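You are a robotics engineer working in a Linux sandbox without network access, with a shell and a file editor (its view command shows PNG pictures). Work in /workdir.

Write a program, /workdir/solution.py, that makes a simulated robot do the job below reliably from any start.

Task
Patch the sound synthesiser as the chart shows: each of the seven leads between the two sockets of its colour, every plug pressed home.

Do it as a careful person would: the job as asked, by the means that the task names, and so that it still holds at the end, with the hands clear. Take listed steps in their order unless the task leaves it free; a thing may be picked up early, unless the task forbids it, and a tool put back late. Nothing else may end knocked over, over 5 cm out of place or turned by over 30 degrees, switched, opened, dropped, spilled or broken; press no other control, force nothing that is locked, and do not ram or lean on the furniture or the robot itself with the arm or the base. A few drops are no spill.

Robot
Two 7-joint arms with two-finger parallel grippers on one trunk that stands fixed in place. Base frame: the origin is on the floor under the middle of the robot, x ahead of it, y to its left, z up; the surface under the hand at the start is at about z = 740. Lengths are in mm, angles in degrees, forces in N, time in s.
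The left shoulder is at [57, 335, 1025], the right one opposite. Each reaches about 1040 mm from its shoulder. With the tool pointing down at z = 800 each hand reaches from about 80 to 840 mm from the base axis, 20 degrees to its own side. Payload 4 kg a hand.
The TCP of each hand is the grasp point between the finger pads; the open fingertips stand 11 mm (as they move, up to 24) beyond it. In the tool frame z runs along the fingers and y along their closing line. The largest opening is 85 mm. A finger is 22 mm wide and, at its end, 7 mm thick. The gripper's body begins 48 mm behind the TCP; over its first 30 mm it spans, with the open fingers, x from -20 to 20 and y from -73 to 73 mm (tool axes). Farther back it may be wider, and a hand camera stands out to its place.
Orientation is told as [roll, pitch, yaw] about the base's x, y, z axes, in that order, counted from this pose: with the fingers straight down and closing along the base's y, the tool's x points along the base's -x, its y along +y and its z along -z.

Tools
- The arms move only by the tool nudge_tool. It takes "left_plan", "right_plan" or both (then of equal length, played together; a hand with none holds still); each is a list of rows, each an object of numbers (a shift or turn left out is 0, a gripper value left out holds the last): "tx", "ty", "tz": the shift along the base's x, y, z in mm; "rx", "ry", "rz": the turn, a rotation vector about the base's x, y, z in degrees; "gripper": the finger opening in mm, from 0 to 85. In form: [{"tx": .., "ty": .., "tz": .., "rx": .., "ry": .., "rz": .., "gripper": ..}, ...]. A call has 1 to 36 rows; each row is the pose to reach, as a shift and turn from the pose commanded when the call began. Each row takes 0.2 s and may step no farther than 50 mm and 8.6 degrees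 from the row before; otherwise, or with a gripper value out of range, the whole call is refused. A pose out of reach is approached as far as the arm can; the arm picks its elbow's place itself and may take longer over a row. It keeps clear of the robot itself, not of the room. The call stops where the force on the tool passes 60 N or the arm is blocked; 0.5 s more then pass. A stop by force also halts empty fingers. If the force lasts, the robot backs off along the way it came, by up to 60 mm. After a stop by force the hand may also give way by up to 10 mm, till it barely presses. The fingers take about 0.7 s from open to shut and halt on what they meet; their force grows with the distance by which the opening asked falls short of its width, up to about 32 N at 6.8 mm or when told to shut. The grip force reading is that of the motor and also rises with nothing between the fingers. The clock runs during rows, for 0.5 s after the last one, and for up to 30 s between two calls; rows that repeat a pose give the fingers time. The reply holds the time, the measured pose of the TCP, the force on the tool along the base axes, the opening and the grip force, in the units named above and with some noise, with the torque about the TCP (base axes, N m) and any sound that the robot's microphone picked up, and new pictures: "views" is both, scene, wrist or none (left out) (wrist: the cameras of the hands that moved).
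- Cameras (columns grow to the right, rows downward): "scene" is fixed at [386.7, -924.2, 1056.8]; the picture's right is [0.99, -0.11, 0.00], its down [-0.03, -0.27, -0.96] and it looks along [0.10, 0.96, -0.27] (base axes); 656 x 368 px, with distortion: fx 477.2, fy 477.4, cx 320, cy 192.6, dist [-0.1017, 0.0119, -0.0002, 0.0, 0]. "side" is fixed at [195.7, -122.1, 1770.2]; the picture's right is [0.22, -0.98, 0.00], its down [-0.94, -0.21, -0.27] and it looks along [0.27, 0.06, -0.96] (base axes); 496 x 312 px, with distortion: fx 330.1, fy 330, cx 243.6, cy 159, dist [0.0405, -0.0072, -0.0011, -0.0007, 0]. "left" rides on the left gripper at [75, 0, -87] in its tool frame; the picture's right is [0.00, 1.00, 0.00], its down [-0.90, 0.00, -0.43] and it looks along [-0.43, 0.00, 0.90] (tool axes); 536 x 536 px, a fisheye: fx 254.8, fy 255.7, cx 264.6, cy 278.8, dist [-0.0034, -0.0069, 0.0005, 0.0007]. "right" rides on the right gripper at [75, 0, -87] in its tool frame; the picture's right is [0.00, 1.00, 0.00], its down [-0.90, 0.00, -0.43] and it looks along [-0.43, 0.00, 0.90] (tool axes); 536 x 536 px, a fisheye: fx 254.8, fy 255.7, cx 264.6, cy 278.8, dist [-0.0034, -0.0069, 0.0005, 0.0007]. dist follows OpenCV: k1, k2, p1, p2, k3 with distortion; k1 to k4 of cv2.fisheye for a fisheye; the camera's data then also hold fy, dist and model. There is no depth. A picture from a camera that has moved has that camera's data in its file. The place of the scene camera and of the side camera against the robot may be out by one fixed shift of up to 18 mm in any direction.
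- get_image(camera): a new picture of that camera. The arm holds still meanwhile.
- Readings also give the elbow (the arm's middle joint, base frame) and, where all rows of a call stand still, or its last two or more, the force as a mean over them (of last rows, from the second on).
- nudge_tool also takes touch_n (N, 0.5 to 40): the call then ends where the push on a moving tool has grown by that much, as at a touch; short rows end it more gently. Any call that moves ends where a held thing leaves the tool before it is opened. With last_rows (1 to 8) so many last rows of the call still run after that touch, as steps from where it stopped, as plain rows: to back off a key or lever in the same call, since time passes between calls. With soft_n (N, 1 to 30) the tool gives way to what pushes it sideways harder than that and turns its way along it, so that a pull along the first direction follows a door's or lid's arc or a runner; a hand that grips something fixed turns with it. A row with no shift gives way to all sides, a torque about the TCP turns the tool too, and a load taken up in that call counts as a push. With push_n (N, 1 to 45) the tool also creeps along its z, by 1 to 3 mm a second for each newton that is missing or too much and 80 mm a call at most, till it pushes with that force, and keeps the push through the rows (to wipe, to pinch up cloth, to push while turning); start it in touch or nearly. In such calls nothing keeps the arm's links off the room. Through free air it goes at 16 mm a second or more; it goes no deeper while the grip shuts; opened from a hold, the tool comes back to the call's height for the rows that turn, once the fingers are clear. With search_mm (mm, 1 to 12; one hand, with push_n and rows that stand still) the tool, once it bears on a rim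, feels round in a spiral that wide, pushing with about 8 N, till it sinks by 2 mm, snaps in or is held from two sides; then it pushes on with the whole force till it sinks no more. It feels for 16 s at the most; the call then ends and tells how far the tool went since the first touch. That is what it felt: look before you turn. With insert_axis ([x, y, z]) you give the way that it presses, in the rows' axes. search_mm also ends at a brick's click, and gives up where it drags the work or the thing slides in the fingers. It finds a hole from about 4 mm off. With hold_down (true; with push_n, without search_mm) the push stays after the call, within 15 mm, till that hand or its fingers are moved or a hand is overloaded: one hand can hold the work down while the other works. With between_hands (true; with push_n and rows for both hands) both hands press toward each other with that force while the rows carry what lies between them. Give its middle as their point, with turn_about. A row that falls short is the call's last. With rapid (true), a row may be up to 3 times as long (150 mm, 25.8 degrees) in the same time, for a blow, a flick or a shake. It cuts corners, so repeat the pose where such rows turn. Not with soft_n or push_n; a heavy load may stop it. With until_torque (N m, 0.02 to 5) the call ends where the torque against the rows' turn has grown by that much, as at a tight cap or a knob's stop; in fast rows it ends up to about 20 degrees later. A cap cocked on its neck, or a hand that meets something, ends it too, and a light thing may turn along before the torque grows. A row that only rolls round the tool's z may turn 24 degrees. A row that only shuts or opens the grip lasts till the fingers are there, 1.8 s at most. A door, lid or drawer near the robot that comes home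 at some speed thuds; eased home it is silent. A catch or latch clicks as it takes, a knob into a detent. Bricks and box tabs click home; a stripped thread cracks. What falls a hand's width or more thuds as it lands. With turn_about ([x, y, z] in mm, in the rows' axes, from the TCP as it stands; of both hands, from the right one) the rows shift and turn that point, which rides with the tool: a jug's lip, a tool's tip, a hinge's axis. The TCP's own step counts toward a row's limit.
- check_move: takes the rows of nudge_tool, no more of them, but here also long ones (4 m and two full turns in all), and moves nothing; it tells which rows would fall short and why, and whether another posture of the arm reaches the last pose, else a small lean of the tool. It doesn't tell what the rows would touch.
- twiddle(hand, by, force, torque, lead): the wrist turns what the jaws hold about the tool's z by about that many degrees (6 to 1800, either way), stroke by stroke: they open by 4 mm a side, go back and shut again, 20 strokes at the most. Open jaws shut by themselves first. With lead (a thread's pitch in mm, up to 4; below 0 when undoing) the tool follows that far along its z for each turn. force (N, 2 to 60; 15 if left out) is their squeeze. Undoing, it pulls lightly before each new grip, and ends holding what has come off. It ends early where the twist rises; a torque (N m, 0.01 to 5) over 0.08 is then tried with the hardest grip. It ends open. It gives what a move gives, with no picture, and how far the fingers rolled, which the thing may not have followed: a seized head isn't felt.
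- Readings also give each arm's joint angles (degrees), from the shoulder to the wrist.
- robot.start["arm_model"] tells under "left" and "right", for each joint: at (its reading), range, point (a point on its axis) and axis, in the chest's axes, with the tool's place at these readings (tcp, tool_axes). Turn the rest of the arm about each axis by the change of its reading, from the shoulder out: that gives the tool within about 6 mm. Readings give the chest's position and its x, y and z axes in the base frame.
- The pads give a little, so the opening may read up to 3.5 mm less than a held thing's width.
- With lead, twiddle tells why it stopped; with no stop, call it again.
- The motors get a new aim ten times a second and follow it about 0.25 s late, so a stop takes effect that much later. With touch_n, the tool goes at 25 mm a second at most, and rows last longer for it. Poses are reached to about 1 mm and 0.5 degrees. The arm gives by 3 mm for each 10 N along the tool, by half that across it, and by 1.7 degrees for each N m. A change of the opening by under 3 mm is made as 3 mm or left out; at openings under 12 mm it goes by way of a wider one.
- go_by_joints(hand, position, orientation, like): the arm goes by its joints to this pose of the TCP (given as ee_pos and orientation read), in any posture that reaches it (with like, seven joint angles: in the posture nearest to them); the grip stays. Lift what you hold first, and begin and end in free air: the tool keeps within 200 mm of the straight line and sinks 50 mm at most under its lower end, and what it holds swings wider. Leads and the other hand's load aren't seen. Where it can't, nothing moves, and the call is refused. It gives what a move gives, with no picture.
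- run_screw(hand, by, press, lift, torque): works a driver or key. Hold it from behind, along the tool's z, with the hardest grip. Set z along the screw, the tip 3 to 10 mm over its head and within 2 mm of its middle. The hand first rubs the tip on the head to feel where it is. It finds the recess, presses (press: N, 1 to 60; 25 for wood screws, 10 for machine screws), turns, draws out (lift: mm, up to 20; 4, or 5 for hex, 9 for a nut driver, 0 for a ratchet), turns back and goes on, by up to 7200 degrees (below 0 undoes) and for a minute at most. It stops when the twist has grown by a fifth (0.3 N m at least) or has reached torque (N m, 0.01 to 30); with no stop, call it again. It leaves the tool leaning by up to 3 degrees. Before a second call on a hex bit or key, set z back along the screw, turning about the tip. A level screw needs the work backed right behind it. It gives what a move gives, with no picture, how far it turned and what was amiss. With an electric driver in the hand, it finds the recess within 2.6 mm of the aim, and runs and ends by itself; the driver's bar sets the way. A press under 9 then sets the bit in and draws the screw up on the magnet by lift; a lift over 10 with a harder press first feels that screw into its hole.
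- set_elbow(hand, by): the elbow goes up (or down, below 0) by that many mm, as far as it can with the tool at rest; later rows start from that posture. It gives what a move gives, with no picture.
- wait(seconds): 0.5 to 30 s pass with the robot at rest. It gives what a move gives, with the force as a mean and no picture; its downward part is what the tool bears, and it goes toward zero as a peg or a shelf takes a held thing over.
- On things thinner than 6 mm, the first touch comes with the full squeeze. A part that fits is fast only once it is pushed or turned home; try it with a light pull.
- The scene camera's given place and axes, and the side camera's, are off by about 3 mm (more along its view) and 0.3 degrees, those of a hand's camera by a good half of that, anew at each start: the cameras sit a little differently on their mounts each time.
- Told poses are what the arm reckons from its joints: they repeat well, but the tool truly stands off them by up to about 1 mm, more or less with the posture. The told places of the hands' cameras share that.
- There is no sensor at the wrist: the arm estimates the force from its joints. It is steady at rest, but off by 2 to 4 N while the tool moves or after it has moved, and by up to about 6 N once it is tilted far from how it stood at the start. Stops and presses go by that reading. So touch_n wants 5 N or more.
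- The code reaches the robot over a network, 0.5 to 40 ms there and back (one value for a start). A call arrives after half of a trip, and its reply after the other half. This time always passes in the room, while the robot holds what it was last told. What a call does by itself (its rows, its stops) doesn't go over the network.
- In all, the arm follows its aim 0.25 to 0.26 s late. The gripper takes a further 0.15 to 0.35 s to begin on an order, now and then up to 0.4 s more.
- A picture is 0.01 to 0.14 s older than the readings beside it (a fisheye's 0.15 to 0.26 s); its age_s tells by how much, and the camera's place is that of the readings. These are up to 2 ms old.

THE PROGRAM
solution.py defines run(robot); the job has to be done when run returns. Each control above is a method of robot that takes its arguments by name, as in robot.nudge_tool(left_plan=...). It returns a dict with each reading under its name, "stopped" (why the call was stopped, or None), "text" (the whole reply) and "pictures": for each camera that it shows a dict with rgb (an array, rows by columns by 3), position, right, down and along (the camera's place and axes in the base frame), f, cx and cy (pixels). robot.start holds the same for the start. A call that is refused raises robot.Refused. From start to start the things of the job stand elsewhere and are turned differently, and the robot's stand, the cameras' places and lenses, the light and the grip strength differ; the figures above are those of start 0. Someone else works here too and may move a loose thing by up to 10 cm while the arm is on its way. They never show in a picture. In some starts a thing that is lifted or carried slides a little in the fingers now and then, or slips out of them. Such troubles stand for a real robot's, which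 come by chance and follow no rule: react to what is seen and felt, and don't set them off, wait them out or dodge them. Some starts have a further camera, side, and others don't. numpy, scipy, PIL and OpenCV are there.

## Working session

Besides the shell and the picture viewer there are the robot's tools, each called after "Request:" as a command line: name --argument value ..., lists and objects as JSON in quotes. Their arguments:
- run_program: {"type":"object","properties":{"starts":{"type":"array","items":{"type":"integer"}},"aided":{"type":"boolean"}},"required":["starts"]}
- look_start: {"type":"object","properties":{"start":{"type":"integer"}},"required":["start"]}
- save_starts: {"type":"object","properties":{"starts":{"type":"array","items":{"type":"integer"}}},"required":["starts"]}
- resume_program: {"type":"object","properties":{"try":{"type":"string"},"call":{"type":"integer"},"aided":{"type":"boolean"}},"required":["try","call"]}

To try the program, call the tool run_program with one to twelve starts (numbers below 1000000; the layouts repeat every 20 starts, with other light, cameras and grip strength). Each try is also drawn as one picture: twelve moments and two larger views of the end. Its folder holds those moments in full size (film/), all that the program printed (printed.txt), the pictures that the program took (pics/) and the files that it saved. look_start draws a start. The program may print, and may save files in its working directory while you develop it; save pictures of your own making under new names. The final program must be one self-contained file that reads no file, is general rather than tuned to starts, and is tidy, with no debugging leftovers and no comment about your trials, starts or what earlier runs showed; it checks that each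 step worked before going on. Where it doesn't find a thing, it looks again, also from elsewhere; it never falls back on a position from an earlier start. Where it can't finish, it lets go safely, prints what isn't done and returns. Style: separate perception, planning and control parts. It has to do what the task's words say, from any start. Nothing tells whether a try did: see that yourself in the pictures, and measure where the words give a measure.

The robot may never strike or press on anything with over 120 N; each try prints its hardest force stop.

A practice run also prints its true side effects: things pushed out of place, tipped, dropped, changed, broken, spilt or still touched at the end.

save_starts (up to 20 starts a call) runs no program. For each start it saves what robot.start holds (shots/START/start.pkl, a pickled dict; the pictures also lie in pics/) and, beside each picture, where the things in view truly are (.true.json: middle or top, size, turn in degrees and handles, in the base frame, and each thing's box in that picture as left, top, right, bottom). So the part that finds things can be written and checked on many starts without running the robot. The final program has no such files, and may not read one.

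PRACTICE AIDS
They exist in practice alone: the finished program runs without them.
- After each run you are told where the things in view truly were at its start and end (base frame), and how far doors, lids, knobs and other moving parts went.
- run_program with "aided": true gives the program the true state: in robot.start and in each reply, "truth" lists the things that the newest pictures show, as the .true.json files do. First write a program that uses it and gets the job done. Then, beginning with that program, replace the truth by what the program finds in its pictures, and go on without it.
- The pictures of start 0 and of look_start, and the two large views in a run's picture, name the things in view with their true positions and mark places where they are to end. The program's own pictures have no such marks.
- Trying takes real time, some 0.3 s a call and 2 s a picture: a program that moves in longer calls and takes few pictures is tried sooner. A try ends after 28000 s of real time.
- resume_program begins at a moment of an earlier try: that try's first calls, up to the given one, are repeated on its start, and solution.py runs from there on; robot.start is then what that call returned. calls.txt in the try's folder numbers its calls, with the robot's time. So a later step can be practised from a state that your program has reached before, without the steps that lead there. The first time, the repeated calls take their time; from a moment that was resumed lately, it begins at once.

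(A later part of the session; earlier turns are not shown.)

```bash
cd /workdir && cat src/h_job.py
```

```text
# ======================================================================================
# The job
# ======================================================================================

MOST_STEPS, ROUNDS = 16, 3
ENTERED, DETENT, STILL, PUSHED_ASIDE = 5.0, 7.7, 0.7, 2.3
CORD_AREA, MOST_SWEEPS, CLEARLY_PROUD = 20.0, 4, 3.0


class Job:
    """Takes stock of hands and sockets, and does the next thing that a lead needs."""

    def __init__(self, robot):
        self.arms, self.room = Arms(robot), Room()
        chest = np.array(robot.start["chest position"], float)
        self.reaches = {hand: Reach(hand, robot.start["arm_model"][hand], chest) for hand in HANDS}
        self.patch, self.colour = {}, None
        self.grips = {}  # the plug in each holding hand, in the tool's frame; the older grip first
        self.makeshift = set()  # hands whose grip won't do for a socket
        self.cramped = set()  # sockets at which a cord may get under the plug
        self.sweeps = dict.fromkeys(SOCKETS, 0)
        self.proud = set()  # sockets whose plug is in, but doesn't seem to be home
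        self.heard = set()  # sockets whose plug was heard to snap home
        self.picks = self.fumbles = 0  # how often this lead was reached for on the table, and a hand-over failed

    def go(self, ends, then=(), **options):
        """Take the hands to their ends through free air, in postures that can follow the way."""
        arms = self.arms
        legs = route(self.room, self.reaches, arms.poses(), ends, self.grips) + list(then)
        steps = arms.steps(legs)[len(arms.steps(legs[:1])) - 1:]
        for hand in ends:
            posture = self.reaches[hand].better_posture(arms.joints(hand), [step[hand] for step in steps])
            if posture is not None:
                arms.move(legs[:1])
                arms.take_posture(hand, posture)
        arms.move(legs, **options)

    # ---- Looking round ----

    def spot_panel(self, views):
        """Search these views for the panel, all over the table. Gives whether it was found."""
        panel, quality = max((find_panel(view, (520.0, -50.0), 220.0, np.arange(-45.0, 46.0, 2.5)) for view in views),
                             key=lambda fit: fit[1])
        if quality > PANEL_MATCH:
            self.room.panel = panel
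        return quality > PANEL_MATCH

    def find_synthesiser(self):
        arms = self.arms
        pictures = arms.robot.start["pictures"]
        for hand in HANDS:
            arms.mounts[hand] = camera_mount([arms.view(hand, pictures[hand])])
        if self.spot_panel([arms.view(hand, pictures[hand]) for hand in HANDS]):
            return
        for x in (480.0, 600.0, 400.0):
            arms.move([{hand: Pose(np.array([x, SIDE[hand] * 150.0, 1040.0]), TOOL_DOWN) for hand in HANDS}], rest=1)
            if self.spot_panel([arms.look(hand) for hand in HANDS]):
                return
        raise Setback("the synthesiser wasn't found")

    def find_synthesiser_again(self):
        """Raise the hands, with what they hold, till their cameras have the panel in view again."""
        arms = self.arms
        for _ in range(2):
            arms.move([{hand: self.reaches[hand].pushed_out(pose.shifted(70.0 * Z)) for hand, pose in arms.poses().items()}],
                      step=25.0, rest=1)
            if self.spot_panel([arms.look(hand) for hand in HANDS]):
                return

    def panel_in(self, view):
        """The panel as a view has it; the room follows if the synthesiser has been moved."""
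        known = self.room.panel
        panel, quality = fit_panel(view, known)
        if quality < PANEL_MATCH:
            panel, quality = find_panel(view, known.p, 120.0, bearing(known.R[:, 0]) + np.arange(-20.0, 21.0, 2.5))
        if quality < PANEL_MATCH:
            raise Setback("the panel isn't to be seen")
        if known.gap(panel)[0] > 4.0 or known.gap(panel)[1] > 1.5:
            self.room.panel = panel_pose(panel.p[0], panel.p[1], known.p[2], bearing(panel.R[:, 0]))
        return panel

    def study_chart(self):
        for attempt in range(5):
            hand = HANDS[attempt % 2]
            self.go({hand: chart_view(self.room, hand, attempt), OTHER[hand]: park_pose(OTHER[hand], self.room.panel.p)}, rest=1)
            view = self.arms.look(hand)
            chart = find_chart(view, self.room.panel)
            patch = read_chart(view, chart)
            if patch:
                self.room.chart, self.patch = chart, patch
                return
        raise Setback("the chart couldn't be read")

    def survey(self, colours, finder):
        """Look over the table, from more places if need be, till a place to grasp is found on each of these leads."""
        def graspable(plugs):
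            return choose_pick(room, self.reaches, plugs) is not None

        room = self.room
        room.lying.update({colour: [] for colour in colours})
        for poses in zip(*[survey_poses(room, hand) for hand in HANDS]):
            self.go({hand: self.reaches[hand].leaned(pose) for hand, pose in zip(HANDS, poses)},
                    openings=dict.fromkeys(HANDS, WIDE), rest=1)
            views = [self.arms.look(hand) for hand in HANDS]
            with contextlib.suppress(Setback):
                self.panel_in(min(views, key=lambda view: np.linalg.norm(view.position - room.panel.p)))
            for colour in colours:
                room.lying[colour] = max([room.lying[colour]] + [finder(view, colour, view.position, 320.0) for view in views],
                                         key=lambda plugs: (graspable(plugs), sum(plug.score for plug in plugs)))
            if all(graspable(room.lying[colour]) for colour in colours):
                return

    # ---- Taking plugs ----

    def close_on(self, hand, plug):
        """Shut the fingers on a plug, or open them again and report that it isn't there."""
        opening = self.arms.width(hand)
        width = self.arms.grip(hand, 0.0)
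        if not (width > EMPTY_WIDTH if plug.inset else on_barrel(width)):
            self.arms.grip(hand, opening)
            self.arms.move([{hand: self.arms.pose(hand).backed(70.0)}])
            raise (Missed if width < BARREL_RADIUS else Setback)(f"the {hand} fingers missed, and shut to {width:.1f} mm")
        held = plug.seen_from(self.arms.pose(hand))
        self.grips[hand] = Plug(held.shoulder * [1.0, 0.0, 1.0], unit(held.axis * [1.0, 0.0, 1.0]), inset=plug.inset)

    def forget_grip(self, hand):
        del self.grips[hand]
        self.makeshift.discard(hand)

    def let_go(self, hand, opening, back):
        self.arms.grip(hand, opening)
        self.forget_grip(hand)
        self.arms.move([{hand: self.arms.pose(hand).backed(back)}], step=25.0, rest=1)

    def hover_over_lead(self, finder):
        """Bring a hand to just over the best of the places on the lying lead that a finder sees. Gives that choice."""
        room, colour = self.room, self.colour
        if not room.lying.get(colour):
            self.survey([colour], finder)
        choice = choose_pick(room, self.reaches, room.lying.pop(colour))
        if not choice:
            raise Setback("no part of the lead lies within reach")
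        hand, reach = choice.hand, self.reaches[choice.hand]
        self.go({hand: look_down_pose(room, reach, hand, choice.pose), OTHER[hand]: park_pose(OTHER[hand], choice.pose.p)},
                openings={hand: WIDE}, rest=1)
        view = self.arms.look(hand)
        choice = choose_pick(room, self.reaches, rated(view, colour, finder(view, colour, choice.plug.middle, 170.0)), [hand])
        if not choice:
            raise Setback("the lead isn't where it was")
        self.go({hand: reach.leaned(choice.pose.backed(SAFE_Z - choice.pose.p[2]))}, [{hand: choice.pose.backed(40.0)}],
                openings={hand: TABLE_OPENING}, rest=1)
        return choice

    def straddle(self, hand, grasp):
        """Lower the open fingers round a lying plug, a little to one side if they come down on a neighbour."""
        arms = self.arms
        for pose in (grasp.shifted(aside * grasp.R[:, 1]) for aside in (0.0, 3.0, -3.0)):
            arms.move([{hand: pose.backed(13.0)}], step=15.0)
            arms.move([{hand: pose}], step=3.0, touch=9.0)
            if arms.pose(hand).p[2] < pose.p[2] + 4.0:
                return
        arms.move([{hand: grasp.backed(60.0)}])
        raise Setback("the fingers came down on something")

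    def pick_up(self):
        """Lift a lying lead off the table by a plug, or by its cord if the plugs prove hard to get at."""
        arms, room = self.arms, self.room
        self.picks += 1
        by_cord = self.picks > 2 and self.picks % 3 != 2
        choice = self.hover_over_lead(lying_stretches if by_cord else lying_plugs)
        hand = choice.hand
        if not by_cord:
            plugs = lying_plugs(arms.look(hand), self.colour, choice.plug.middle, 16.0, GLIMPSE_MATCH)[:1]
            choice = choose_pick(room, self.reaches, plugs, [hand], turned_like=arms.pose(hand))
        if not choice:
            raise Setback("the plug isn't where it was")
        self.straddle(hand, choice.pose)
        self.close_on(hand, choice.plug)
        arms.move([{hand: pose} for pose in lifting_poses(room, self.reaches[hand], choice.pose)], step=34.0)

    def give_up_cord(self, hand):
        """Let go of the cord above the plug that the other hand has taken; that hand then lifts the lead clear."""
        arms, holder = self.arms, OTHER[hand]
        held = arms.pose(holder)
        self.go({hand: cord_release_pose(hand, arms.pose(hand), held)}, step=25.0)
        self.let_go(hand, WIDE, 60.0)
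        lifting = [{holder: pose} for pose in lifting_poses(self.room, self.reaches[holder], held)]
        arms.move([{hand: park_pose(hand, held.p)}] + lifting, step=34.0)

    def present(self, holder):
        """Let the lead hang from one hand; the other lets go of any plug. Gives where the free plug should hang."""
        receiver = OTHER[holder]
        spot = hang_spot(self.room, receiver, self.fumbles)
        ends = {holder: hang_pose(holder, self.grips[holder], spot, self.fumbles)}
        if receiver in self.grips and self.grips[receiver].inset:
            self.give_up_cord(receiver)
        elif receiver in self.grips:
            self.go({**ends, receiver: release_pose(self.reaches[receiver], self.grips[receiver], spot, ends[holder])})
            self.let_go(receiver, WIDE, 60.0)
        self.go({**ends, receiver: side_look(receiver, spot)}, openings={receiver: WIDE}, rest=8, gently=True)
        if self.arms.width(holder) < EMPTY_WIDTH:
            raise Setback("it has slipped out of the fingers")
        return spot

    def watch(self, hand, spot):
        """A view of the plug that hangs near a spot, taken once it has stopped swinging, and that plug."""
        misses = 0
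        for _ in range(12):
            earlier = self.arms.look(hand)
            self.arms.wait(0.5)
            view = self.arms.look(hand)
            plug = hanging_plug([view], self.colour, spot)
            if plug and swing([earlier, view], self.colour, plug) < STILL:
                break
            misses += plug is None
            if misses == 2:
                break
            self.arms.wait(2.0)
        return view, plug

    def find_hanging(self, hand, spot):
        """The plug that hangs near a spot, from a look at its side and one from the front; None if it isn't found."""
        aside, plug = self.watch(hand, spot)
        if not plug:
            return None
        self.arms.move([{hand: front_look(hand, plug.middle)}], rest=1)
        return hanging_plug([aside, self.watch(hand, spot)[0]], self.colour, spot)

    def bring_to_spot(self, hand, spot):
        """Look from afar for a plug that a kinked cord keeps off its spot, and let the other hand bring it there.

        The lead is lowered by stages till the plug comes into view. Gives whether it did.
        """
        arms, holder = self.arms, OTHER[hand]
        looks, held = far_looks(hand, spot), arms.pose(holder)
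        for lowered in (held.shifted(-drop * Z) for drop in (0.0, 55.0, 110.0)):
            if min(hand_gap(look, lowered) for look in looks) < HAND_GAP:
                break
            views = []
            for look in looks:
                arms.move([{hand: look, holder: lowered}], rest=1 if views else 20, gently=True)
                views.append(arms.look(hand))
            plug = hanging_plug(views, self.colour, spot, 100.0)
            if plug:
                centred = self.reaches[holder].leaned(lowered.shifted(spot - plug.middle))
                arms.move([{holder: centred}, {hand: side_look(hand, spot)}], rest=8, gently=True)
                return True
        return False

    def take_hanging(self, hand, plug):
        arms, reach = self.arms, self.reaches[hand]
        for grasp in air_grasps(reach, plug, arms.pose(OTHER[hand])):
            legs = [{hand: grasp.backed(55.0)}, {hand: grasp}]
            if reach.follows(arms.joints(hand), [step[hand] for step in arms.steps(legs)]):
                break
        else:
            raise Setback("the hanging plug is out of reach")
        arms.move(legs, openings={hand: HANDOVER_OPENING}, step=18.0)
        self.close_on(hand, plug)
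        found = held_plug(arms.look(hand), self.colour, self.grips[hand])
        if found.score < HELD_MATCH or np.linalg.norm(found.shoulder - self.grips[hand].shoulder) > PUSHED_ASIDE:
            self.let_go(hand, HANDOVER_OPENING, 60.0)
            raise Setback("the plug moved as it was taken")

    def hand_over(self, holder):
        """Let the other hand take the plug that hangs from this one; after three failures, lay the lead down."""
        receiver = OTHER[holder]
        try:
            spot = self.present(holder)
            plug = self.find_hanging(receiver, spot)
            if not plug and self.bring_to_spot(receiver, spot):
                plug = self.find_hanging(receiver, spot)
            if not plug:
                raise Setback("no plug was found hanging from it")
            self.take_hanging(receiver, plug)
        except Setback:
            self.fumbles += 1
            if self.fumbles % 3 == 0:
                self.put_down()
            raise

    def put_down(self):
        """Let go of the lead: on the table beside the synthesiser, unless it is plugged in at one end."""
        self.take_stock()
        for hand in list(self.grips)[::-1]:
            if len(self.grips) == 1 and not self.filled():
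                above, *down = laying_poses(self.room, self.reaches[hand], self.grips[hand])
                self.go({hand: above, OTHER[hand]: park_pose(OTHER[hand])}, [{hand: pose} for pose in down])
            self.let_go(hand, HANDOVER_OPENING, 80.0)

    # ---- At the sockets ----

    def aside(self, hand, socket, yaw):
        """Where a hand waits while the other works at a socket."""
        if hand in self.grips:
            return {hand: waiting_pose(self.room, self.reaches[hand], self.grips[hand], socket, yaw)}
        return {hand: park_pose(hand, self.room.socket(socket))}

    def aim(self, hand, socket):
        """Look past the held plug at its socket. Gives the socket's place as this hand's camera has it."""
        view, expected = self.arms.look(hand), self.room.socket(socket)
        try:
            mouth = self.panel_in(view).world(socket_place(socket))
        except Setback:
            self.find_synthesiser_again()
            raise
        if np.linalg.norm(mouth - expected) > 16.0:
            raise Setback("the synthesiser has been moved")
        grip = held_plug(view, self.colour, self.grips[hand])
        if grip.score < HELD_MATCH or not fit_to_insert(grip):
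            self.makeshift.add(hand)
            raise Setback("the plug has shifted in the fingers")
        self.grips[hand] = grip
        if cord_near(view, mouth) > CORD_AREA:
            self.cramped.add(socket)
        return mouth

    def enter(self, hand, socket, yaw):
        """Feel the pin into its socket. Gives the tool's pose for the tip at the socket's mouth."""
        arms, steps = self.arms, None
        while True:
            mouth = self.aim(hand, socket)
            grip = self.grips[hand]
            level = upright(grip, mouth + PIN * Z, yaw)
            arms.settle(hand, level.shifted(4.0 * Z))
            arms.move([{hand: arms.pose(hand).shifted(-15.3 * Z)}], step=1.7, touch=10.0)
            tool = arms.pose(hand)
            depth = level.p[2] - tool.p[2]
            if depth > ENTERED:
                return tool.shifted((depth + DETENT) / 2 * Z)
            if steps is None:
                steps = search_steps(depth)
            if not steps:
                break
            self.grips[hand] = moved_along_sight(grip, arms.mounts[hand], steps.pop(0))
            arms.move([{hand: tool.shifted(7.0 * Z)}], rest=1)
        reached = arms.feel_round(hand, 18.0, 5.0)
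        if tool.p[2] - reached.p[2] < ENTERED or not on_barrel(arms.width(hand)):
            self.makeshift.add(hand)
            arms.move([{hand: tool.shifted(7.0 * Z)}])
            raise Setback("the pin didn't go into its socket")
        return Pose(np.r_[reached.p[:2], tool.p[2]], tool.R)

    def sweep(self, hand, socket, level):
        """Draw the pin out and circle it just over the panel, to push cords away from the socket."""
        self.sweeps[socket] += 1
        centre = level.shifted(1.3 * Z)
        self.arms.move([{hand: centre}], step=4.0, rest=1)
        poses = sweeping_poses(self.room, centre, socket, (-1.0) ** self.sweeps[socket])
        self.arms.move([{hand: pose} for pose in poses + [level.shifted(7.0 * Z)]], step=14.0, rest=1)

    def plug_in(self, hand, socket):
        """Put the plug that a hand holds into a socket and press it home."""
        arms, room = self.arms, self.room
        yaw = socket_yaw(room, self.reaches[hand], self.grips[hand], socket)
        self.go({hand: upright(self.grips[hand], room.socket(socket) + (PIN + 7.0) * Z, yaw),
                 **self.aside(OTHER[hand], socket, yaw)}, rest=1)
        latched = arms.latched
        level = self.enter(hand, socket, yaw)
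        if socket in self.cramped and arms.latched <= latched:
            self.sweep(hand, socket, level)
            self.enter(hand, socket, yaw)
        room.seated[socket] = self.colour
        self.proud.add(socket)
        self.press_home(hand, socket, latched, (21.0, 24.0, 26.0))
        self.let_go(hand, SOCKET_OPENING, 50.0)
        if socket in self.heard and is_home(self.plug_height(hand, socket)):
            self.proud.remove(socket)

    def press_home(self, hand, socket, latched, forces):
        """Press a held plug with one force after another, till one more plug than before has snapped home."""
        arms = self.arms
        for force in forces:
            if arms.latched <= latched and on_barrel(arms.width(hand)):
                arms.press(hand, force, pressing_way(self.reaches[hand], arms.pose(hand)))
        if arms.latched > latched:
            self.heard.add(socket)

    def press_afresh(self, hand, socket):
        """Take a plug that stands proud and press it again.

        One that still doesn't snap home stands on a cord, and is pulled out for another go.
        """
        self.take_standing(hand, socket)
        self.press_home(hand, socket, self.arms.latched, (24.0,) if socket in self.heard else (23.0, 27.0))
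        if socket not in self.heard and self.sweeps[socket] < MOST_SWEEPS:
            self.cramped.add(socket)
            self.pull_out(hand, socket)
            raise Setback("a plug doesn't snap home, so it is put in again")
        self.proud.remove(socket)
        self.let_go(hand, SOCKET_OPENING, 50.0)

    def plug_height(self, hand, socket):
        """How high the plug in a socket stands; None if that isn't to be seen."""
        view = self.arms.look(hand)
        with contextlib.suppress(Setback):
            return standing_plug(view, self.room.seated[socket], self.panel_in(view), socket)
        return None

    def face_socket(self, hand, socket):
        """Bring an empty hand to just behind the plug in a socket, unless it is there."""
        yaw = socket_yaw(self.room, self.reaches[hand], UPRIGHT_GRIP, socket)
        grasp = upright(UPRIGHT_GRIP, self.room.socket(socket), yaw)
        if self.arms.pose(hand).gap(grasp.backed(50.0))[0] > 22.0:
            self.go({hand: grasp.backed(100.0), **self.aside(OTHER[hand], socket, yaw)}, [{hand: grasp.backed(50.0)}],
                    openings={hand: SOCKET_OPENING}, rest=1)

    def take_standing(self, hand, socket):
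        """Take the plug in a socket; the socket counts as empty if the fingers find none."""
        arms = self.arms
        self.face_socket(hand, socket)
        height = self.plug_height(hand, socket)
        plug = Plug(self.room.socket(socket) + (2.0 if height is None else height) * Z, -Z)
        grasp = upright(UPRIGHT_GRIP, plug.shoulder, tool_yaw(hand, arms.pose(hand).R))
        arms.move([{hand: grasp.backed(20.0)}], step=15.0)
        if all(arms.move([{hand: grasp}], step=4.0, touch=12.0) for _ in range(2)) and arms.pose(hand).gap(grasp)[0] > 4.0:
            arms.move([{hand: grasp.backed(50.0)}], step=15.0, rest=1)
            raise Setback("the fingers don't get round the plug")
        try:
            self.close_on(hand, plug)
        except Missed:
            self.vacate(socket)
            raise

    def vacate(self, socket):
        del self.room.seated[socket]
        self.proud.discard(socket)
        self.heard.discard(socket)

    def pull_out(self, hand, socket):
        """Draw a held plug out of its socket, and so far away that its cord has to settle anew."""
        self.vacate(socket)
        pose, reach = self.arms.pose(hand), self.reaches[hand]
        self.arms.move([{hand: pose.shifted(30.0 * Z)}], step=8.0)
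        if len(self.grips) == 1 and not self.filled():
            way = lifting_poses(self.room, reach, pose)
        else:
            way = [pose.shifted(90.0 * Z), reach.pushed_out(pose.shifted((-50.0, SIDE[hand] * 40.0 * (self.sweeps[socket] % 2), 120.0)))]
        self.arms.move([{hand: pose} for pose in way], step=25.0)

    def unplug(self, hand, socket):
        """Pull a plug out again, so that the lead can be taken afresh."""
        self.take_standing(hand, socket)
        self.pull_out(hand, socket)

    # ---- Lead by lead ----

    def take_stock(self):
        """Note plugs that have slipped out of the fingers, or so far that only the cord is held."""
        for hand in list(self.grips):
            if self.arms.width(hand) < EMPTY_WIDTH:
                self.forget_grip(hand)
            elif not on_barrel(self.arms.width(hand)):
                self.makeshift.add(hand)

    def sockets(self):
        """The lead's socket for each hand."""
        return dict(zip(HANDS, sorted(self.patch[self.colour])))

    def filled(self):
        """The hands whose socket has the lead's plug in it."""
        return [hand for hand, socket in self.sockets().items() if socket in self.room.seated]

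    def next_step(self):
        """Do the one thing that the lead needs next."""
        self.take_stock()
        sockets, filled, holders = self.sockets(), self.filled(), list(self.grips)
        ready = [hand for hand in holders if hand not in self.makeshift and fit_to_insert(self.grips[hand])]
        proud = [hand for hand in filled if sockets[hand] in self.proud]
        if proud and len(ready) + len(filled) == 2:
            self.press_afresh(OTHER[holders[0]] if holders else proud[0], sockets[proud[0]])
        elif len(ready) + len(filled) == 2:
            hand = min(ready, key=lambda holder: sockets[holder][1])  # the back row first: its cord then stays ahead
            self.plug_in(hand, sockets[hand])
        elif filled:
            self.unplug(OTHER[holders[0]] if holders else filled[0], sockets[filled[0]])
        elif holders:
            self.hand_over((ready or holders)[0])
        else:
            self.pick_up()

    def patched(self, colour):
        return all(socket in self.room.seated and socket not in self.proud for socket in self.patch[colour])

    def all_latched(self):
        return self.arms.latched >= len(self.room.seated)

    def patch_lead(self, colour):
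        self.colour, self.picks, self.fumbles = colour, 0, 0
        for _ in range(MOST_STEPS):
            if self.patched(colour):
                return
            try:
                self.next_step()
            except Setback as setback:
                print(f"{colour} lead: {setback}")
        self.put_down()

    def doubtful_sockets(self):
        """Look at all plugs from several places. Gives the sockets whose plug seems missing or proud."""
        room, views = self.room, []
        for poses in zip(*[inspection_poses(room, hand) for hand in HANDS]):
            self.go({hand: self.reaches[hand].pushed_out(pose) for hand, pose in zip(HANDS, poses)},
                    openings=dict.fromkeys(HANDS, WIDE), rest=1)
            for view in map(self.arms.look, HANDS):
                with contextlib.suppress(Setback):
                    views.append((view, self.panel_in(view)))
        doubtful = []
        for socket, colour in room.seated.items():
            heights = [standing_plug(view, colour, panel, socket) for view, panel in views]
            heights = [height for height in heights if height is not None] or [np.inf]
            if min(heights) > CLEARLY_PROUD or not (self.all_latched() or is_home(np.median(heights))):
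                doubtful.append(socket)
        return doubtful

    def inspect(self):
        """Check that every plug is still in and home; a closer look tells which are to be pressed again."""
        for socket in self.doubtful_sockets():
            hand = "left" if socket_place(socket)[1] > 0 else "right"
            self.proud.add(socket)
            with contextlib.suppress(Setback):
                self.face_socket(hand, socket)
                if is_home(self.plug_height(hand, socket)):
                    self.proud.remove(socket)

    def patch_all(self):
        for colour in patch_order(self.patch):
            self.patch_lead(colour)

    def do(self):
        self.find_synthesiser()
        self.study_chart()
        self.survey(list(self.patch), lying_plugs)
        self.patch_all()
        for _ in range(ROUNDS):
            self.inspect()
            self.patch_all()
            if all(map(self.patched, self.patch)) and self.all_latched():
                return

    def finish(self):
        if self.room.panel:
            self.put_down()
            self.go({hand: park_pose(hand) for hand in HANDS})

    def report(self):
        missing = [colour for colour in TINTS
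                   if colour not in self.patch or not (self.patched(colour) and self.heard.issuperset(self.patch[colour]))]
        if missing:
            return "Not patched: " + ", ".join(missing)
        return "All seven leads are patched." if self.all_latched() else "All leads are in, but a plug was heard to come loose."


def run(robot):
    job = Job(robot)
    for stage in (job.do, job.finish):
        try:
            stage()
        except Setback as setback:
            print(f"Stopped: {setback}")
    print(job.report())
```

```bash
cd /workdir && cat src/f_plan.py
```

```text
# ======================================================================================
# Planning
# ======================================================================================

GRIP_SLANT = 35.0
UPRIGHT_GRIP = Plug(np.array([9.35, 0.0, 32.5]),
                    np.array([np.sin(np.radians(GRIP_SLANT)), 0.0, np.cos(np.radians(GRIP_SLANT))]))
WIDE, HANDOVER_OPENING, SOCKET_OPENING, TABLE_OPENING = 85.0, 44.0, 26.0, 21.0
SAFE_Z, HANG_Z, CARRY_Z, LIFT_Z = 900.0, 875.0, 885.0, 1170.0
HAND_GAP, HOME_HEIGHT, EMPTY_WIDTH = 45.0, 1.8, 1.0


def _gripper_cloud():
    """Points on the outside of the nearly shut gripper and its wrist, in the tool's frame."""
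    boxes = [((-11, 11), (14, 21), (24, 8, -6)), ((-14, 14), (20, 41), (-20,)), ((-20, 0, 20), (30, 64), (-48, -78)),
             ((65, 95), (0, 24), (-80, -118)), ((-55,), (0, 35), (-85, -125))]
    points = [(x, side * y, z) for xs, ys, zs in boxes for x in xs for y in ys for z in zs for side in (-1, 1)]
    points += [52.0 * heading(degrees) + z * Z for degrees in range(0, 360, 45) for z in (-130, -190, -250, -310)]
    return np.unique(np.array(points, float), axis=0)


GRIPPER_CLOUD = _gripper_cloud()


def box_distance(frame, low, high, points):
    """Distance from each point to a box in a frame; below 0 inside it."""
    local = frame.local(points)
    outside = np.maximum(np.asarray(low) - local, local - np.asarray(high))
    return np.linalg.norm(np.maximum(outside, 0.0), axis=-1) + np.minimum(outside.max(axis=-1), 0.0)


@dataclass
class Room:
    """What is known of the things on the table."""
    panel: Pose = None
    chart: Pose = None
    lying: dict = field(default_factory=dict)
    seated: dict = field(default_factory=dict)

    @property
    def table_z(self):
        return self.panel.p[2] - PANEL_HEIGHT

    def socket(self, socket):
        return self.panel.world(socket_place(socket))

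    def clearance(self, pose, ignore=None):
        """How far a gripper at this pose stays from the case, the chart and the seated plugs."""
        points = pose.world(GRIPPER_CLOUD)
        gaps = [box_distance(self.panel, (CASE_FRONT, -CASE_HALF_WIDTH, -PANEL_HEIGHT),
                             (CASE_BACK, CASE_HALF_WIDTH, 2.0), points).min()]
        if self.chart:
            gaps.append(box_distance(self.chart, (-CHART_HALF_WIDTH, 0.0, -150.0),
                                     (CHART_HALF_WIDTH, CHART_LENGTH, 4.0), points).min())
        for socket in self.seated.keys() - {ignore}:
            place = socket_place(socket)
            gaps.append(box_distance(self.panel, place - (5, 5, 0), place + (5, 5, 55), points).min())
        return float(min(gaps))


class Reach:
    """An arm's joints: where it can put its tool, and in which posture."""

    NEAREST = 275.0
    USUAL = np.radians([-30.0, 40.0, -70.0, 90.0, 40.0, 75.0, 120.0])

    def __init__(self, hand, model, chest):
        self.hand, self.side = hand, SIDE[hand]
        self.zero, self.limits = np.radians(model["at"]), np.radians(model["range"])
        self.points, self.axes = np.array(model["point"], float) + chest, unit(model["axis"])
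        self.tool = Pose(np.array(model["tcp"], float) + chest, np.array(model["tool_axes"], float).T)
        self.shoulder, elbow, wrist = self.points[[1, 3, 5]]
        self.upper, self.fore = np.linalg.norm(elbow - self.shoulder), np.linalg.norm(wrist - elbow)
        self.wrist = -np.linalg.norm(wrist - self.tool.p) * Z

    def excess(self, pose):
        """How far the wrist of a pose lies out of reach; below 0 within it."""
        distance = np.linalg.norm(pose.world(self.wrist) - self.shoulder)
        return max(distance - (self.upper + self.fore - 14.0), self.NEAREST - distance)

    def leaned(self, pose, most=40.0):
        """The pose, leaned about the fingertips just enough to come within reach."""
        pivot = pose.world(FINGER_TIP * Z)
        axis = np.cross(Z, self.shoulder - pivot)
        for degrees in sorted(np.arange(-most, most + 1.0, 2.0), key=abs):
            leaning = placing(FINGER_TIP * Z, pivot, turn(axis, degrees) @ pose.R)
            if self.excess(leaning) <= 0.0:
                return leaning
        return pose

    def pushed_out(self, pose):
        """The pose, moved ahead as far as it takes to unfold the arm."""
        while np.linalg.norm(pose.world(self.wrist) - self.shoulder) < self.NEAREST:
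            pose = pose.shifted(5.0 * X)
        return pose

    def _chain(self, joints):
        link, points, axes = Pose(np.zeros(3), np.eye(3)), [], []
        for point, axis, R in zip(self.points, self.axes, Rotation.from_rotvec(self.axes * (joints - self.zero)[:, None]).as_matrix()):
            points.append(link.world(point))
            axes.append(link.R @ axis)
            link = Pose(link.world(point - R @ point), link.R @ R)
        return Pose(link.world(self.tool.p), link.R @ self.tool.R), np.array(points), np.array(axes)

    def _solve(self, joints, pose, elbow=None):
        """Joints for a pose by the least motion, as the robot's own control has it, and the error left."""
        for _ in range(40):
            tool, points, axes = self._chain(joints)
            error = np.r_[(pose.p - tool.p) / 300.0, Rotation.from_matrix(pose.R @ tool.R.T).as_rotvec()]
            slopes = np.r_[np.cross(axes, tool.p - points).T / 300.0, axes.T]
            left = np.linalg.norm(error)
            if elbow is not None:
                error = np.r_[error, (elbow - points[3]) / 600.0]
                slopes = np.r_[slopes, (np.cross(axes, points[3] - points) * (np.arange(7) < 3)[:, None]).T / 600.0]
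            if np.linalg.norm(error) < (0.003 if elbow is None else 0.02):
                break
            error *= min(1.0, 0.3 / np.linalg.norm(error))
            for _ in range(2):
                step = np.linalg.solve(slopes.T @ slopes + 0.001 * np.eye(7), slopes.T @ error)
                slopes = slopes * ((joints + step > self.limits[:, 0]) & (joints + step < self.limits[:, 1]))
            joints = np.clip(joints + step, *self.limits.T)
        return joints, left

    def posture(self, pose, swivel):
        """Joints for a pose with the elbow swung out to the arm's own side by so many degrees."""
        line = pose.world(self.wrist) - self.shoulder
        distance = np.linalg.norm(line)
        along = min((self.upper ** 2 - self.fore ** 2 + distance ** 2) / (2 * distance), self.upper)
        outward = turn(line, -self.side * swivel) @ unit(np.cross(np.cross(line, Z), line))
        joints = self.USUAL.copy()
        joints[6] -= np.radians(self.side * tool_yaw(self.hand, pose.R))
        return self._solve(joints, pose, self.shoulder + along * unit(line) + np.sqrt(self.upper ** 2 - along ** 2) * outward)

    def better_posture(self, joints, poses):
        """A posture at the first pose that follows the others more easily than this one, if that is called for."""
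        ease = self._ease(joints, poses)
        if ease > 6.0:
            return None
        postures = [self.posture(poses[0], swivel)[0] for swivel in (45.0, 30.0, 60.0, 75.0)]
        eases = [min(self._ease(posture, poses), 15.0) for posture in postures]
        return postures[int(np.argmax(eases))] if max(eases) > ease + 4.0 else None

    def follows(self, joints, poses):
        """Whether the tool can follow these poses from a posture."""
        for pose in poses:
            joints, error = self._solve(joints, pose)
            if error > 0.01:
                return False
        return True

    def _ease(self, joints, poses):
        """How many degrees a posture has to spare, at the worst, as the tool follows these poses."""
        worst = np.inf
        for pose in poses:
            joints, error = self._solve(joints, pose)
            q = np.degrees(joints)
            worst = min(worst, q[1] - 8.0, 150.0 - abs(q[0]), 160.0 - abs(q[2]), q[4] + 25.0, q[5] - 8.0,
                        122.0 - q[5], q[6] + 110.0, 30.0 - 1500.0 * error)
        return worst


def tool_yaw(hand, R):
    """The tool's yaw, within the turn that the hand's last joint can follow."""
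    return SIDE[hand] * ((SIDE[hand] * (bearing(R[:, 1]) - 90.0) + 110.0) % 360.0 - 110.0)


def between(hand, start, end, share):
    """A pose on the way between two, yawing the way round that the wrist allows."""
    first, last = tool_yaw(hand, start.R), tool_yaw(hand, end.R)
    level = Pose(start.p, turn(Z, -first) @ start.R).blend(Pose(end.p, turn(Z, -last) @ end.R), share)
    return Pose(level.p, turn(Z, first + share * (last - first)) @ level.R)


def patch_order(patch):
    """The colours in an order that fills each column from the back, away from the hand."""
    left, order = dict(patch), []

    def hindered(colour):
        return sum(column == other_column and row > other_row for column, row in left[colour]
                   for other, sockets in left.items() if other != colour for other_column, other_row in sockets)

    while left:
        order.append(min(left, key=hindered))
        del left[order[-1]]
    return order


def park_pose(hand, busy=np.zeros(3)):
    """Where an idle hand waits, well to its own side of the place at which the other is busy."""
    return Pose(np.array([430.0, SIDE[hand] * max(300.0, SIDE[hand] * busy[1] + 260.0), 980.0]), attitude(0.0, -10.0))


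def survey_poses(room, hand):
    """Poses from which the hand's camera looks down on its half of the table."""
    side, middle = SIDE[hand], room.panel.p
    places = [(-10.0, 290.0, 200.0), (-80.0, 110.0, 190.0), (110.0, 330.0, 230.0), (-90.0, 400.0, 220.0)]
    return [Pose(middle + (x, side * y, z), TOOL_DOWN) for x, y, z in places]


def chart_view(room, hand, attempt):
    side = SIDE[hand]
    return Pose(room.panel.world((-40.0 - 20.0 * attempt, side * 50.0 * attempt, 290.0 + 10.0 * attempt)),
                attitude(bearing(room.panel.R[:, 0]) - side * 8.0 * attempt, -40.0))


@dataclass
class Pick:
    hand: str
    plug: Plug
    pose: Pose
    merit: float


def table_grasp(room, reach, plug, R):
    """The pose, with about these axes, that has the fingers round a lying plug and just off the table."""
    pose = reach.leaned(placing((FINGER_TIP - 4.0) * Z, plug.at(14.0), R), most=20.0)
    tips = pose.world([(x, y, FINGER_TIP) for x in (-11.0, 11.0) for y in (-12.0, 12.0)])
    return pose.shifted((room.table_z + 1.0 - tips[:, 2].min()) * Z)


def table_grasps(room, reach, plug):
    """Grasps from above on a lying plug's barrel, leaning only if there is no room otherwise, with their merits."""
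    for half_turn in (0.0, 180.0):
        yaw = (reach.side * bearing(plug.axis) + half_turn + 35.0) % 360.0 - 35.0
        if yaw > 215.0:
            continue
        for axis, lean in ((X, 0.0), (X, 11.0), (X, -11.0), (Y, 18.0), (Y, -18.0)):
            pose = table_grasp(room, reach, plug, attitude(reach.side * yaw, 0.0) @ turn(axis, lean))
            room_to_spare = min(room.clearance(pose.backed(back)) for back in (0.0, 40.0, 80.0))
            if reach.excess(pose) <= 2.0 and room_to_spare > 2.0:
                backwards = plug.axis @ pose.R[:, 0] < 0.0
                yield pose, (min(room_to_spare, 20.0) - 0.6 * angle_between(pose.R[:, 2], -Z) - 0.02 * abs(yaw - 60.0)
                             - 20.0 * backwards)
                break


def loop_gets_in_the_way(hand, pose, plug, plugs):
    """Whether a lead taken like this will arch over the free sockets, instead of lying back over the knobs.

    The cord keeps the curl that it has on the table, and the hand-overs turn that curl in a fixed way.
    """
    curl = sum(other.at(70.0) - plug.at(70.0) for other in plugs)
    return SIDE[hand] * curl @ pose.R[:, 1] > 0.0


def choose_pick(room, reaches, plugs, hands=HANDS, turned_like=None):
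    """The best grasp on any of these plugs of one lead; None if there is none."""
    picks = [Pick(hand, plug, pose, merit + 20.0 * plug.score - 0.1 * max(0.0, 40.0 - SIDE[hand] * plug.middle[1])
                  - 35.0 * loop_gets_in_the_way(hand, pose, plug, plugs))
             for plug in plugs for hand in hands for pose, merit in table_grasps(room, reaches[hand], plug)
             if turned_like is None or pose.gap(turned_like)[1] < 25.0]
    return max(picks, key=lambda choice: choice.merit, default=None)


def look_down_pose(room, reach, hand, grasp):
    """A pose that has the camera over a grasp's plug and its neighbours."""
    for ahead in (45.0, 20.0, 0.0, -30.0):
        pose = reach.leaned(grasp.backed(130.0).shifted(ahead * heading(tool_yaw(hand, grasp.R))))
        if room.clearance(pose) > 25.0:
            break
    return pose


def lifting_poses(room, reach, start):
    """Poses that lift a lead straight up till it hangs free, drawing in where the arm's reach ends."""
    poses = []
    for z in (start.p[2] + 110.0, 1010.0, LIFT_Z):
        pose = Pose(np.r_[start.p[:2], z], start.R)
        while reach.excess(reach.leaned(pose, 24.0)) > 0.0 and pose.p[0] > 450.0:
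            pose = pose.shifted(-10.0 * X)
        poses.append(reach.leaned(pose))
    return poses


def laying_poses(room, reach, grip):
    """Poses that lay a hanging lead out straight on the table, beside the synthesiser's front corner."""
    yaw = bearing(room.panel.R[:, 0])
    near, far = (room.panel.world((x, reach.side * 265.0, -PANEL_HEIGHT)) for x in (-110.0, 70.0))
    return [reach.leaned(placing(grip.middle, place, attitude(yaw, 0.0)))
            for place in (far + 400.0 * Z, far + 330.0 * Z, (near + far) / 2 + 230.0 * Z, near + 30.0 * Z)]


def is_home(height):
    return height is not None and height < HOME_HEIGHT


def on_barrel(width):
    """Whether fingers that shut to this width have a plug's barrel between them."""
    return 9.5 < width < 12.8


def search_steps(depth):
    """Steps along the line of sight by which to look for a socket that the pin has missed.

    The camera can't tell how far off the tip is; a pin that lands early is farther off than was thought.
    """
    return list(np.diff((0.0, 3.0, 1.5, 4.5, -1.5, 1.0) if depth < -0.5 else (0.0, 1.5, -1.5, 3.0, -3.0, 0.5)))


def moved_along_sight(grip, camera, farther):
    return Plug(grip.shoulder + farther * unit(grip.tip - camera), grip.axis)


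def upright(grip, shoulder, yaw):
    """The tool pose that has a held plug's shoulder at a place, with its pin straight down."""
    return placing(grip.shoulder, shoulder, attitude(yaw, -float(np.clip(grip_slant(grip), 15.0, 50.0))))


def fit_to_insert(grip):
    """Whether a plug held like this can go home before the pads meet the panel, and is held firmly."""
    corner = np.array([FINGER_HALF_WIDTH, 0.0, FINGER_TIP])
    barrel = np.array([grip.at(behind) for behind in np.arange(0.5, BARREL, 1.0)])
    in_pads = ((np.abs(barrel[:, 0]) < FINGER_HALF_WIDTH) & (barrel[:, 2] < FINGER_TIP)).sum()
    return 22.0 < grip_slant(grip) < 48.0 and (grip.shoulder - corner) @ grip.axis > 2.0 and in_pads >= 8


def hang_spot(room, receiver, attempt):
    """Where a free plug should hang for a hand, so that bare table lies behind it in the pictures."""
    aside = np.clip(room.panel.p[1] - SIDE[receiver] * 170.0, -290.0, 290.0) + SIDE[receiver] * (0.0, 30.0, -20.0)[attempt % 3]
    return np.array([np.clip(room.panel.p[0] - 90.0, 400.0, 480.0), aside, HANG_Z])


def hang_pose(holder, grip, spot, attempt):
    """The holder's pose that lets the middle of the lead's free plug hang at a spot, turned anew for each attempt."""
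    R = attitude(-SIDE[holder] * (50.0, 22.0, 36.0)[attempt % 3], -15.0)
    cord = -R @ grip.axis
    hanging = 35.0 * unit(cord * [1.0, 1.0, 0.0]) - (CORD_LENGTH - grip.inset + 5.0 - 45.0 * ((1.0 + cord[2]) / 2) ** 3) * Z
    return placing(grip.at(BARREL + RELIEF), spot + (BARREL / 2 + RELIEF) * Z - hanging, R)


def release_pose(reach, grip, spot, holder):
    """Where a hand lets go of a plug that is to hang at a spot: the cord nearly straight, for it keeps its bends."""
    for pitch, swing in itertools.product((58.0, 48.0, 38.0), (45.0, 58.0, 70.0)):
        R = attitude(-reach.side * swing, -float(np.clip(grip_slant(grip), 20.0, pitch)))
        cord = -R @ grip.axis
        slack = 22.0 + 50.0 * ((1.0 - cord[2]) / 2)
        pose = placing(grip.middle, spot - 35.0 * cord * [1.0, 1.0, 0.0] + slack * Z, R)
        if reach.excess(pose) < -5.0:
            break
    while hand_gap(pose, holder) < HAND_GAP + 15.0:
        pose = pose.shifted((0.0, reach.side * 10.0, 1.0))
    return pose


def cord_release_pose(hand, pose, holder):
    """Where a hand lets go of the cord that runs up to it from the holder: slack, and well beside the holder."""
    return Pose(holder.p + 0.85 * pose.gap(holder)[0] * unit((0.2, SIDE[hand], 0.2)), attitude(-SIDE[hand] * 15.0, -15.0))


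def look_at_hanging(receiver, middle, way, yaw, back, up):
    """A pose that has the hand so far back from a hanging plug and above it; way and yaw count from its own side."""
    return upright(UPRIGHT_GRIP, middle - back * heading(-SIDE[receiver] * way) + up * Z, -SIDE[receiver] * yaw)


def side_look(receiver, middle):
    """A pose for the first look at a hanging plug, well off the way the hand will come."""
    return look_at_hanging(receiver, middle, 78.0, 58.0, 100.0, 72.0)


def front_look(receiver, middle):
    """A pose for the second look at a hanging plug, from where the hand will come."""
    return look_at_hanging(receiver, middle, 24.0, 24.0, 72.0, 52.0)


def far_looks(receiver, spot):
    """Poses that have all round a spot in view, and keep clear of a cord that hangs off it."""
    return [look_at_hanging(receiver, spot, way, yaw, 140.0, 110.0) for way, yaw in ((88.0, 68.0), (45.0, 45.0))]


def air_grasps(reach, plug, holder):
    """Tool poses that take a hanging plug nearly in the upright grip, clear of the holder's pose; the best first.

    The hand comes from where the plug doesn't lean towards it, for a more upright hand pushes the cord aside.
    """
    def grasp(swing, roll_share):
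        yaw = -reach.side * swing
        roll = np.degrees(np.arctan2(plug.axis @ heading(yaw + 90.0), -plug.axis[2]))
        followed = roll_share * np.clip(roll, -25.0, 25.0)
        R = turn(heading(yaw), followed) @ attitude(yaw, -GRIP_SLANT)
        lean = grip_slant(plug.seen_from(Pose(plug.middle, R))) - GRIP_SLANT
        pitched = np.clip(lean, -18.0, max(lean - 11.0, -1.0))
        pose = placing(UPRIGHT_GRIP.middle, plug.middle, R @ turn(Y, pitched))
        return pose, (0.5 * abs(roll - followed) + 0.1 * abs(followed) + 0.6 * abs(lean - pitched) + 3.0 * max(pitched, 0.0)
                      + 0.05 * abs(swing - 36.0) + max(HAND_GAP - hand_gap(pose, holder), 0.0) + max(reach.excess(pose), 0.0))

    options = itertools.product(np.arange(-6.0, 79.0, 6.0), (1.0, 0.5, 0.0))
    return [pose for pose, _ in sorted((grasp(*option) for option in options), key=lambda choice: choice[1])]


def socket_yaw(room, reach, grip, socket):
    """The yaw from which a hand reaches a socket and best keeps off the plugs around it."""
    yaws = bearing(room.panel.R[:, 0]) - reach.side * np.arange(-36.0, 37.0, 6.0)

    def merit(yaw):
        pose = upright(grip, room.socket(socket), yaw)
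        return (min(room.clearance(pose.shifted(20.0 * Z), socket), 12.0) - 0.1 * abs(yaw + reach.side * 18.0)
                - 0.3 * max(reach.excess(pose), 0.0))

    return max(yaws, key=merit)


def pressing_way(reach, pose):
    """Down, and a little towards the shoulder, for the arm gives outwards under a load."""
    return unit(np.tan(np.radians(10.0)) * unit((reach.shoulder - pose.p) * [1.0, 1.0, 0.0]) - Z)


def sweeping_poses(room, centre, socket, sense):
    """A widening spiral about a pose over a socket, drawn in where the gripper would meet something."""
    least = min(room.clearance(centre, socket), 3.0)
    poses = []
    for degrees in np.arange(0.0, 841.0, 40.0):
        offset = room.panel.R @ (min(0.3 + degrees / 700.0, 1.0) * heading(sense * degrees) * (12.0, 18.0, 0.0))
        while room.clearance(centre.shifted(offset), socket) < least - 0.5:
            offset = 0.8 * offset
        poses.append(centre.shifted(offset))
    return [centre] + poses + [centre]


def waiting_pose(room, reach, grip, socket, yaw):
    """Where a hand holds its plug while the other, at this yaw, works at a socket."""
    away = np.clip(-reach.side * yaw + 45.0, 25.0, 70.0)
    place = room.socket(socket) + (-10.0, reach.side * 185.0, 0.0)
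    return reach.pushed_out(upright(grip, np.r_[place[:2], CARRY_Z], -reach.side * away))


def inspection_poses(room, hand):
    """Poses from which the hand's camera sees the fronts of the seated plugs."""
    return [Pose(room.panel.world((x, SIDE[hand] * y, z)), attitude(bearing(room.panel.R[:, 0]) - SIDE[hand] * swing, pitch))
            for x, y, z, swing, pitch in ((-60.0, 105.0, 150.0, 20.0, -22.0), (-45.0, 165.0, 125.0, 22.0, -30.0))]


def _way_round(room, reach, hand, start, end):
    """Three poses to pass through between two others, over the seated plugs and clear of the chart."""
    def lifted(pose):
        return pose if pose.p[2] >= SAFE_Z else reach.leaned(pose.shifted((SAFE_Z - pose.p[2]) * Z))

    if np.linalg.norm((end.p - start.p)[:2]) < 15.0:
        return start, between(hand, start, end, 0.5), end
    wanted = min(15.0, room.clearance(lifted(start)) - 2.0, room.clearance(lifted(end)) - 2.0)
    stops = [lifted(start), lifted(end)]
    for back in (0.0, 60.0, 120.0, 180.0):
        corner = between(hand, *stops, 0.5)
        corner = Pose(np.array([corner.p[0] - back, corner.p[1], corner.p[2]]), corner.R)
        way = [between(hand, a, b, share) for a, b in ((stops[0], corner), (corner, stops[1])) for share in (0.2, 0.4, 0.6, 0.8, 1.0)]
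        if min(room.clearance(pose) for pose in way) >= wanted:
            break
    return stops[0], corner, stops[1]


def hand_gap(left, right):
    return float(np.linalg.norm(left.world(GRIPPER_CLOUD)[:, None] - right.world(GRIPPER_CLOUD), axis=2).min())


def _stretched(legs, grips):
    """The legs, spread sideways so that a cord between the hands doesn't slacken and hook on a gripper."""
    def chord(poses):
        left, right = (poses[hand].world(grips[hand].at(BARREL + RELIEF + 25.0)) for hand in HANDS)
        return left - right

    def spread(poses):
        x, y, z = chord(poses)
        lacking = np.sqrt(least ** 2 - x ** 2 - z ** 2) - y if np.linalg.norm((x, y, z)) < least - 1.0 else 0.0
        return {hand: pose.shifted(SIDE[hand] * lacking / 2 * Y) for hand, pose in poses.items()}

    least = min(205.0, max(np.linalg.norm(chord(legs[0])), np.linalg.norm(chord(legs[-1]))))
    return legs[:1] + [spread(poses) for poses in legs[1:-1]] + legs[-1:]


def route(room, reaches, starts, ends, grips):
    """Legs that take the hands to their ends, clear of the room and of each other."""
    def passing(shares):
        return [{hand: between(hand, a[hand], b[hand], share) for hand in HANDS} for a, b in (legs[:2], legs[1:]) for share in shares]

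    ways = {hand: _way_round(room, reaches[hand], hand, starts[hand], ends[hand]) if hand in ends else (starts[hand],) * 3
            for hand in HANDS}
    legs = [{hand: ways[hand][k] for hand in HANDS} for k in range(3)]
    wanted = min(60.0, hand_gap(**legs[0]) - 2.0, hand_gap(**legs[2]) - 2.0)
    if min(hand_gap(**poses) for poses in passing((0.25, 0.5, 0.75, 1.0))) < wanted:
        spread = max(0.0, 215.0 - (legs[1]["left"].p[1] - legs[1]["right"].p[1])) / len(ends)
        legs[1] = {hand: pose.shifted(SIDE[hand] * spread * Y * (hand in ends)) for hand, pose in legs[1].items()}
    if len(grips) == len(ends) == 2:
        legs = _stretched(legs[:1] + passing((0.3, 0.65, 1.0)), grips)
    return [{hand: leg[hand] for hand in ends} for leg in legs] + [ends]


def eased(steps, ramp=6):
    """Steps along the same way that gather and lose speed over about one swing of a hanging lead."""
    places = np.convolve(np.ones(len(steps) - 1), np.ones(ramp) / ramp).cumsum() if len(steps) > 1 else [0.0]
    indices = [min(int(place), max(len(steps) - 2, 0)) for place in places]
    return [{hand: between(hand, pose, steps[min(k + 1, len(steps) - 1)][hand], place - k) for hand, pose in steps[k].items()}
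            for k, place in zip(indices, places)]
```

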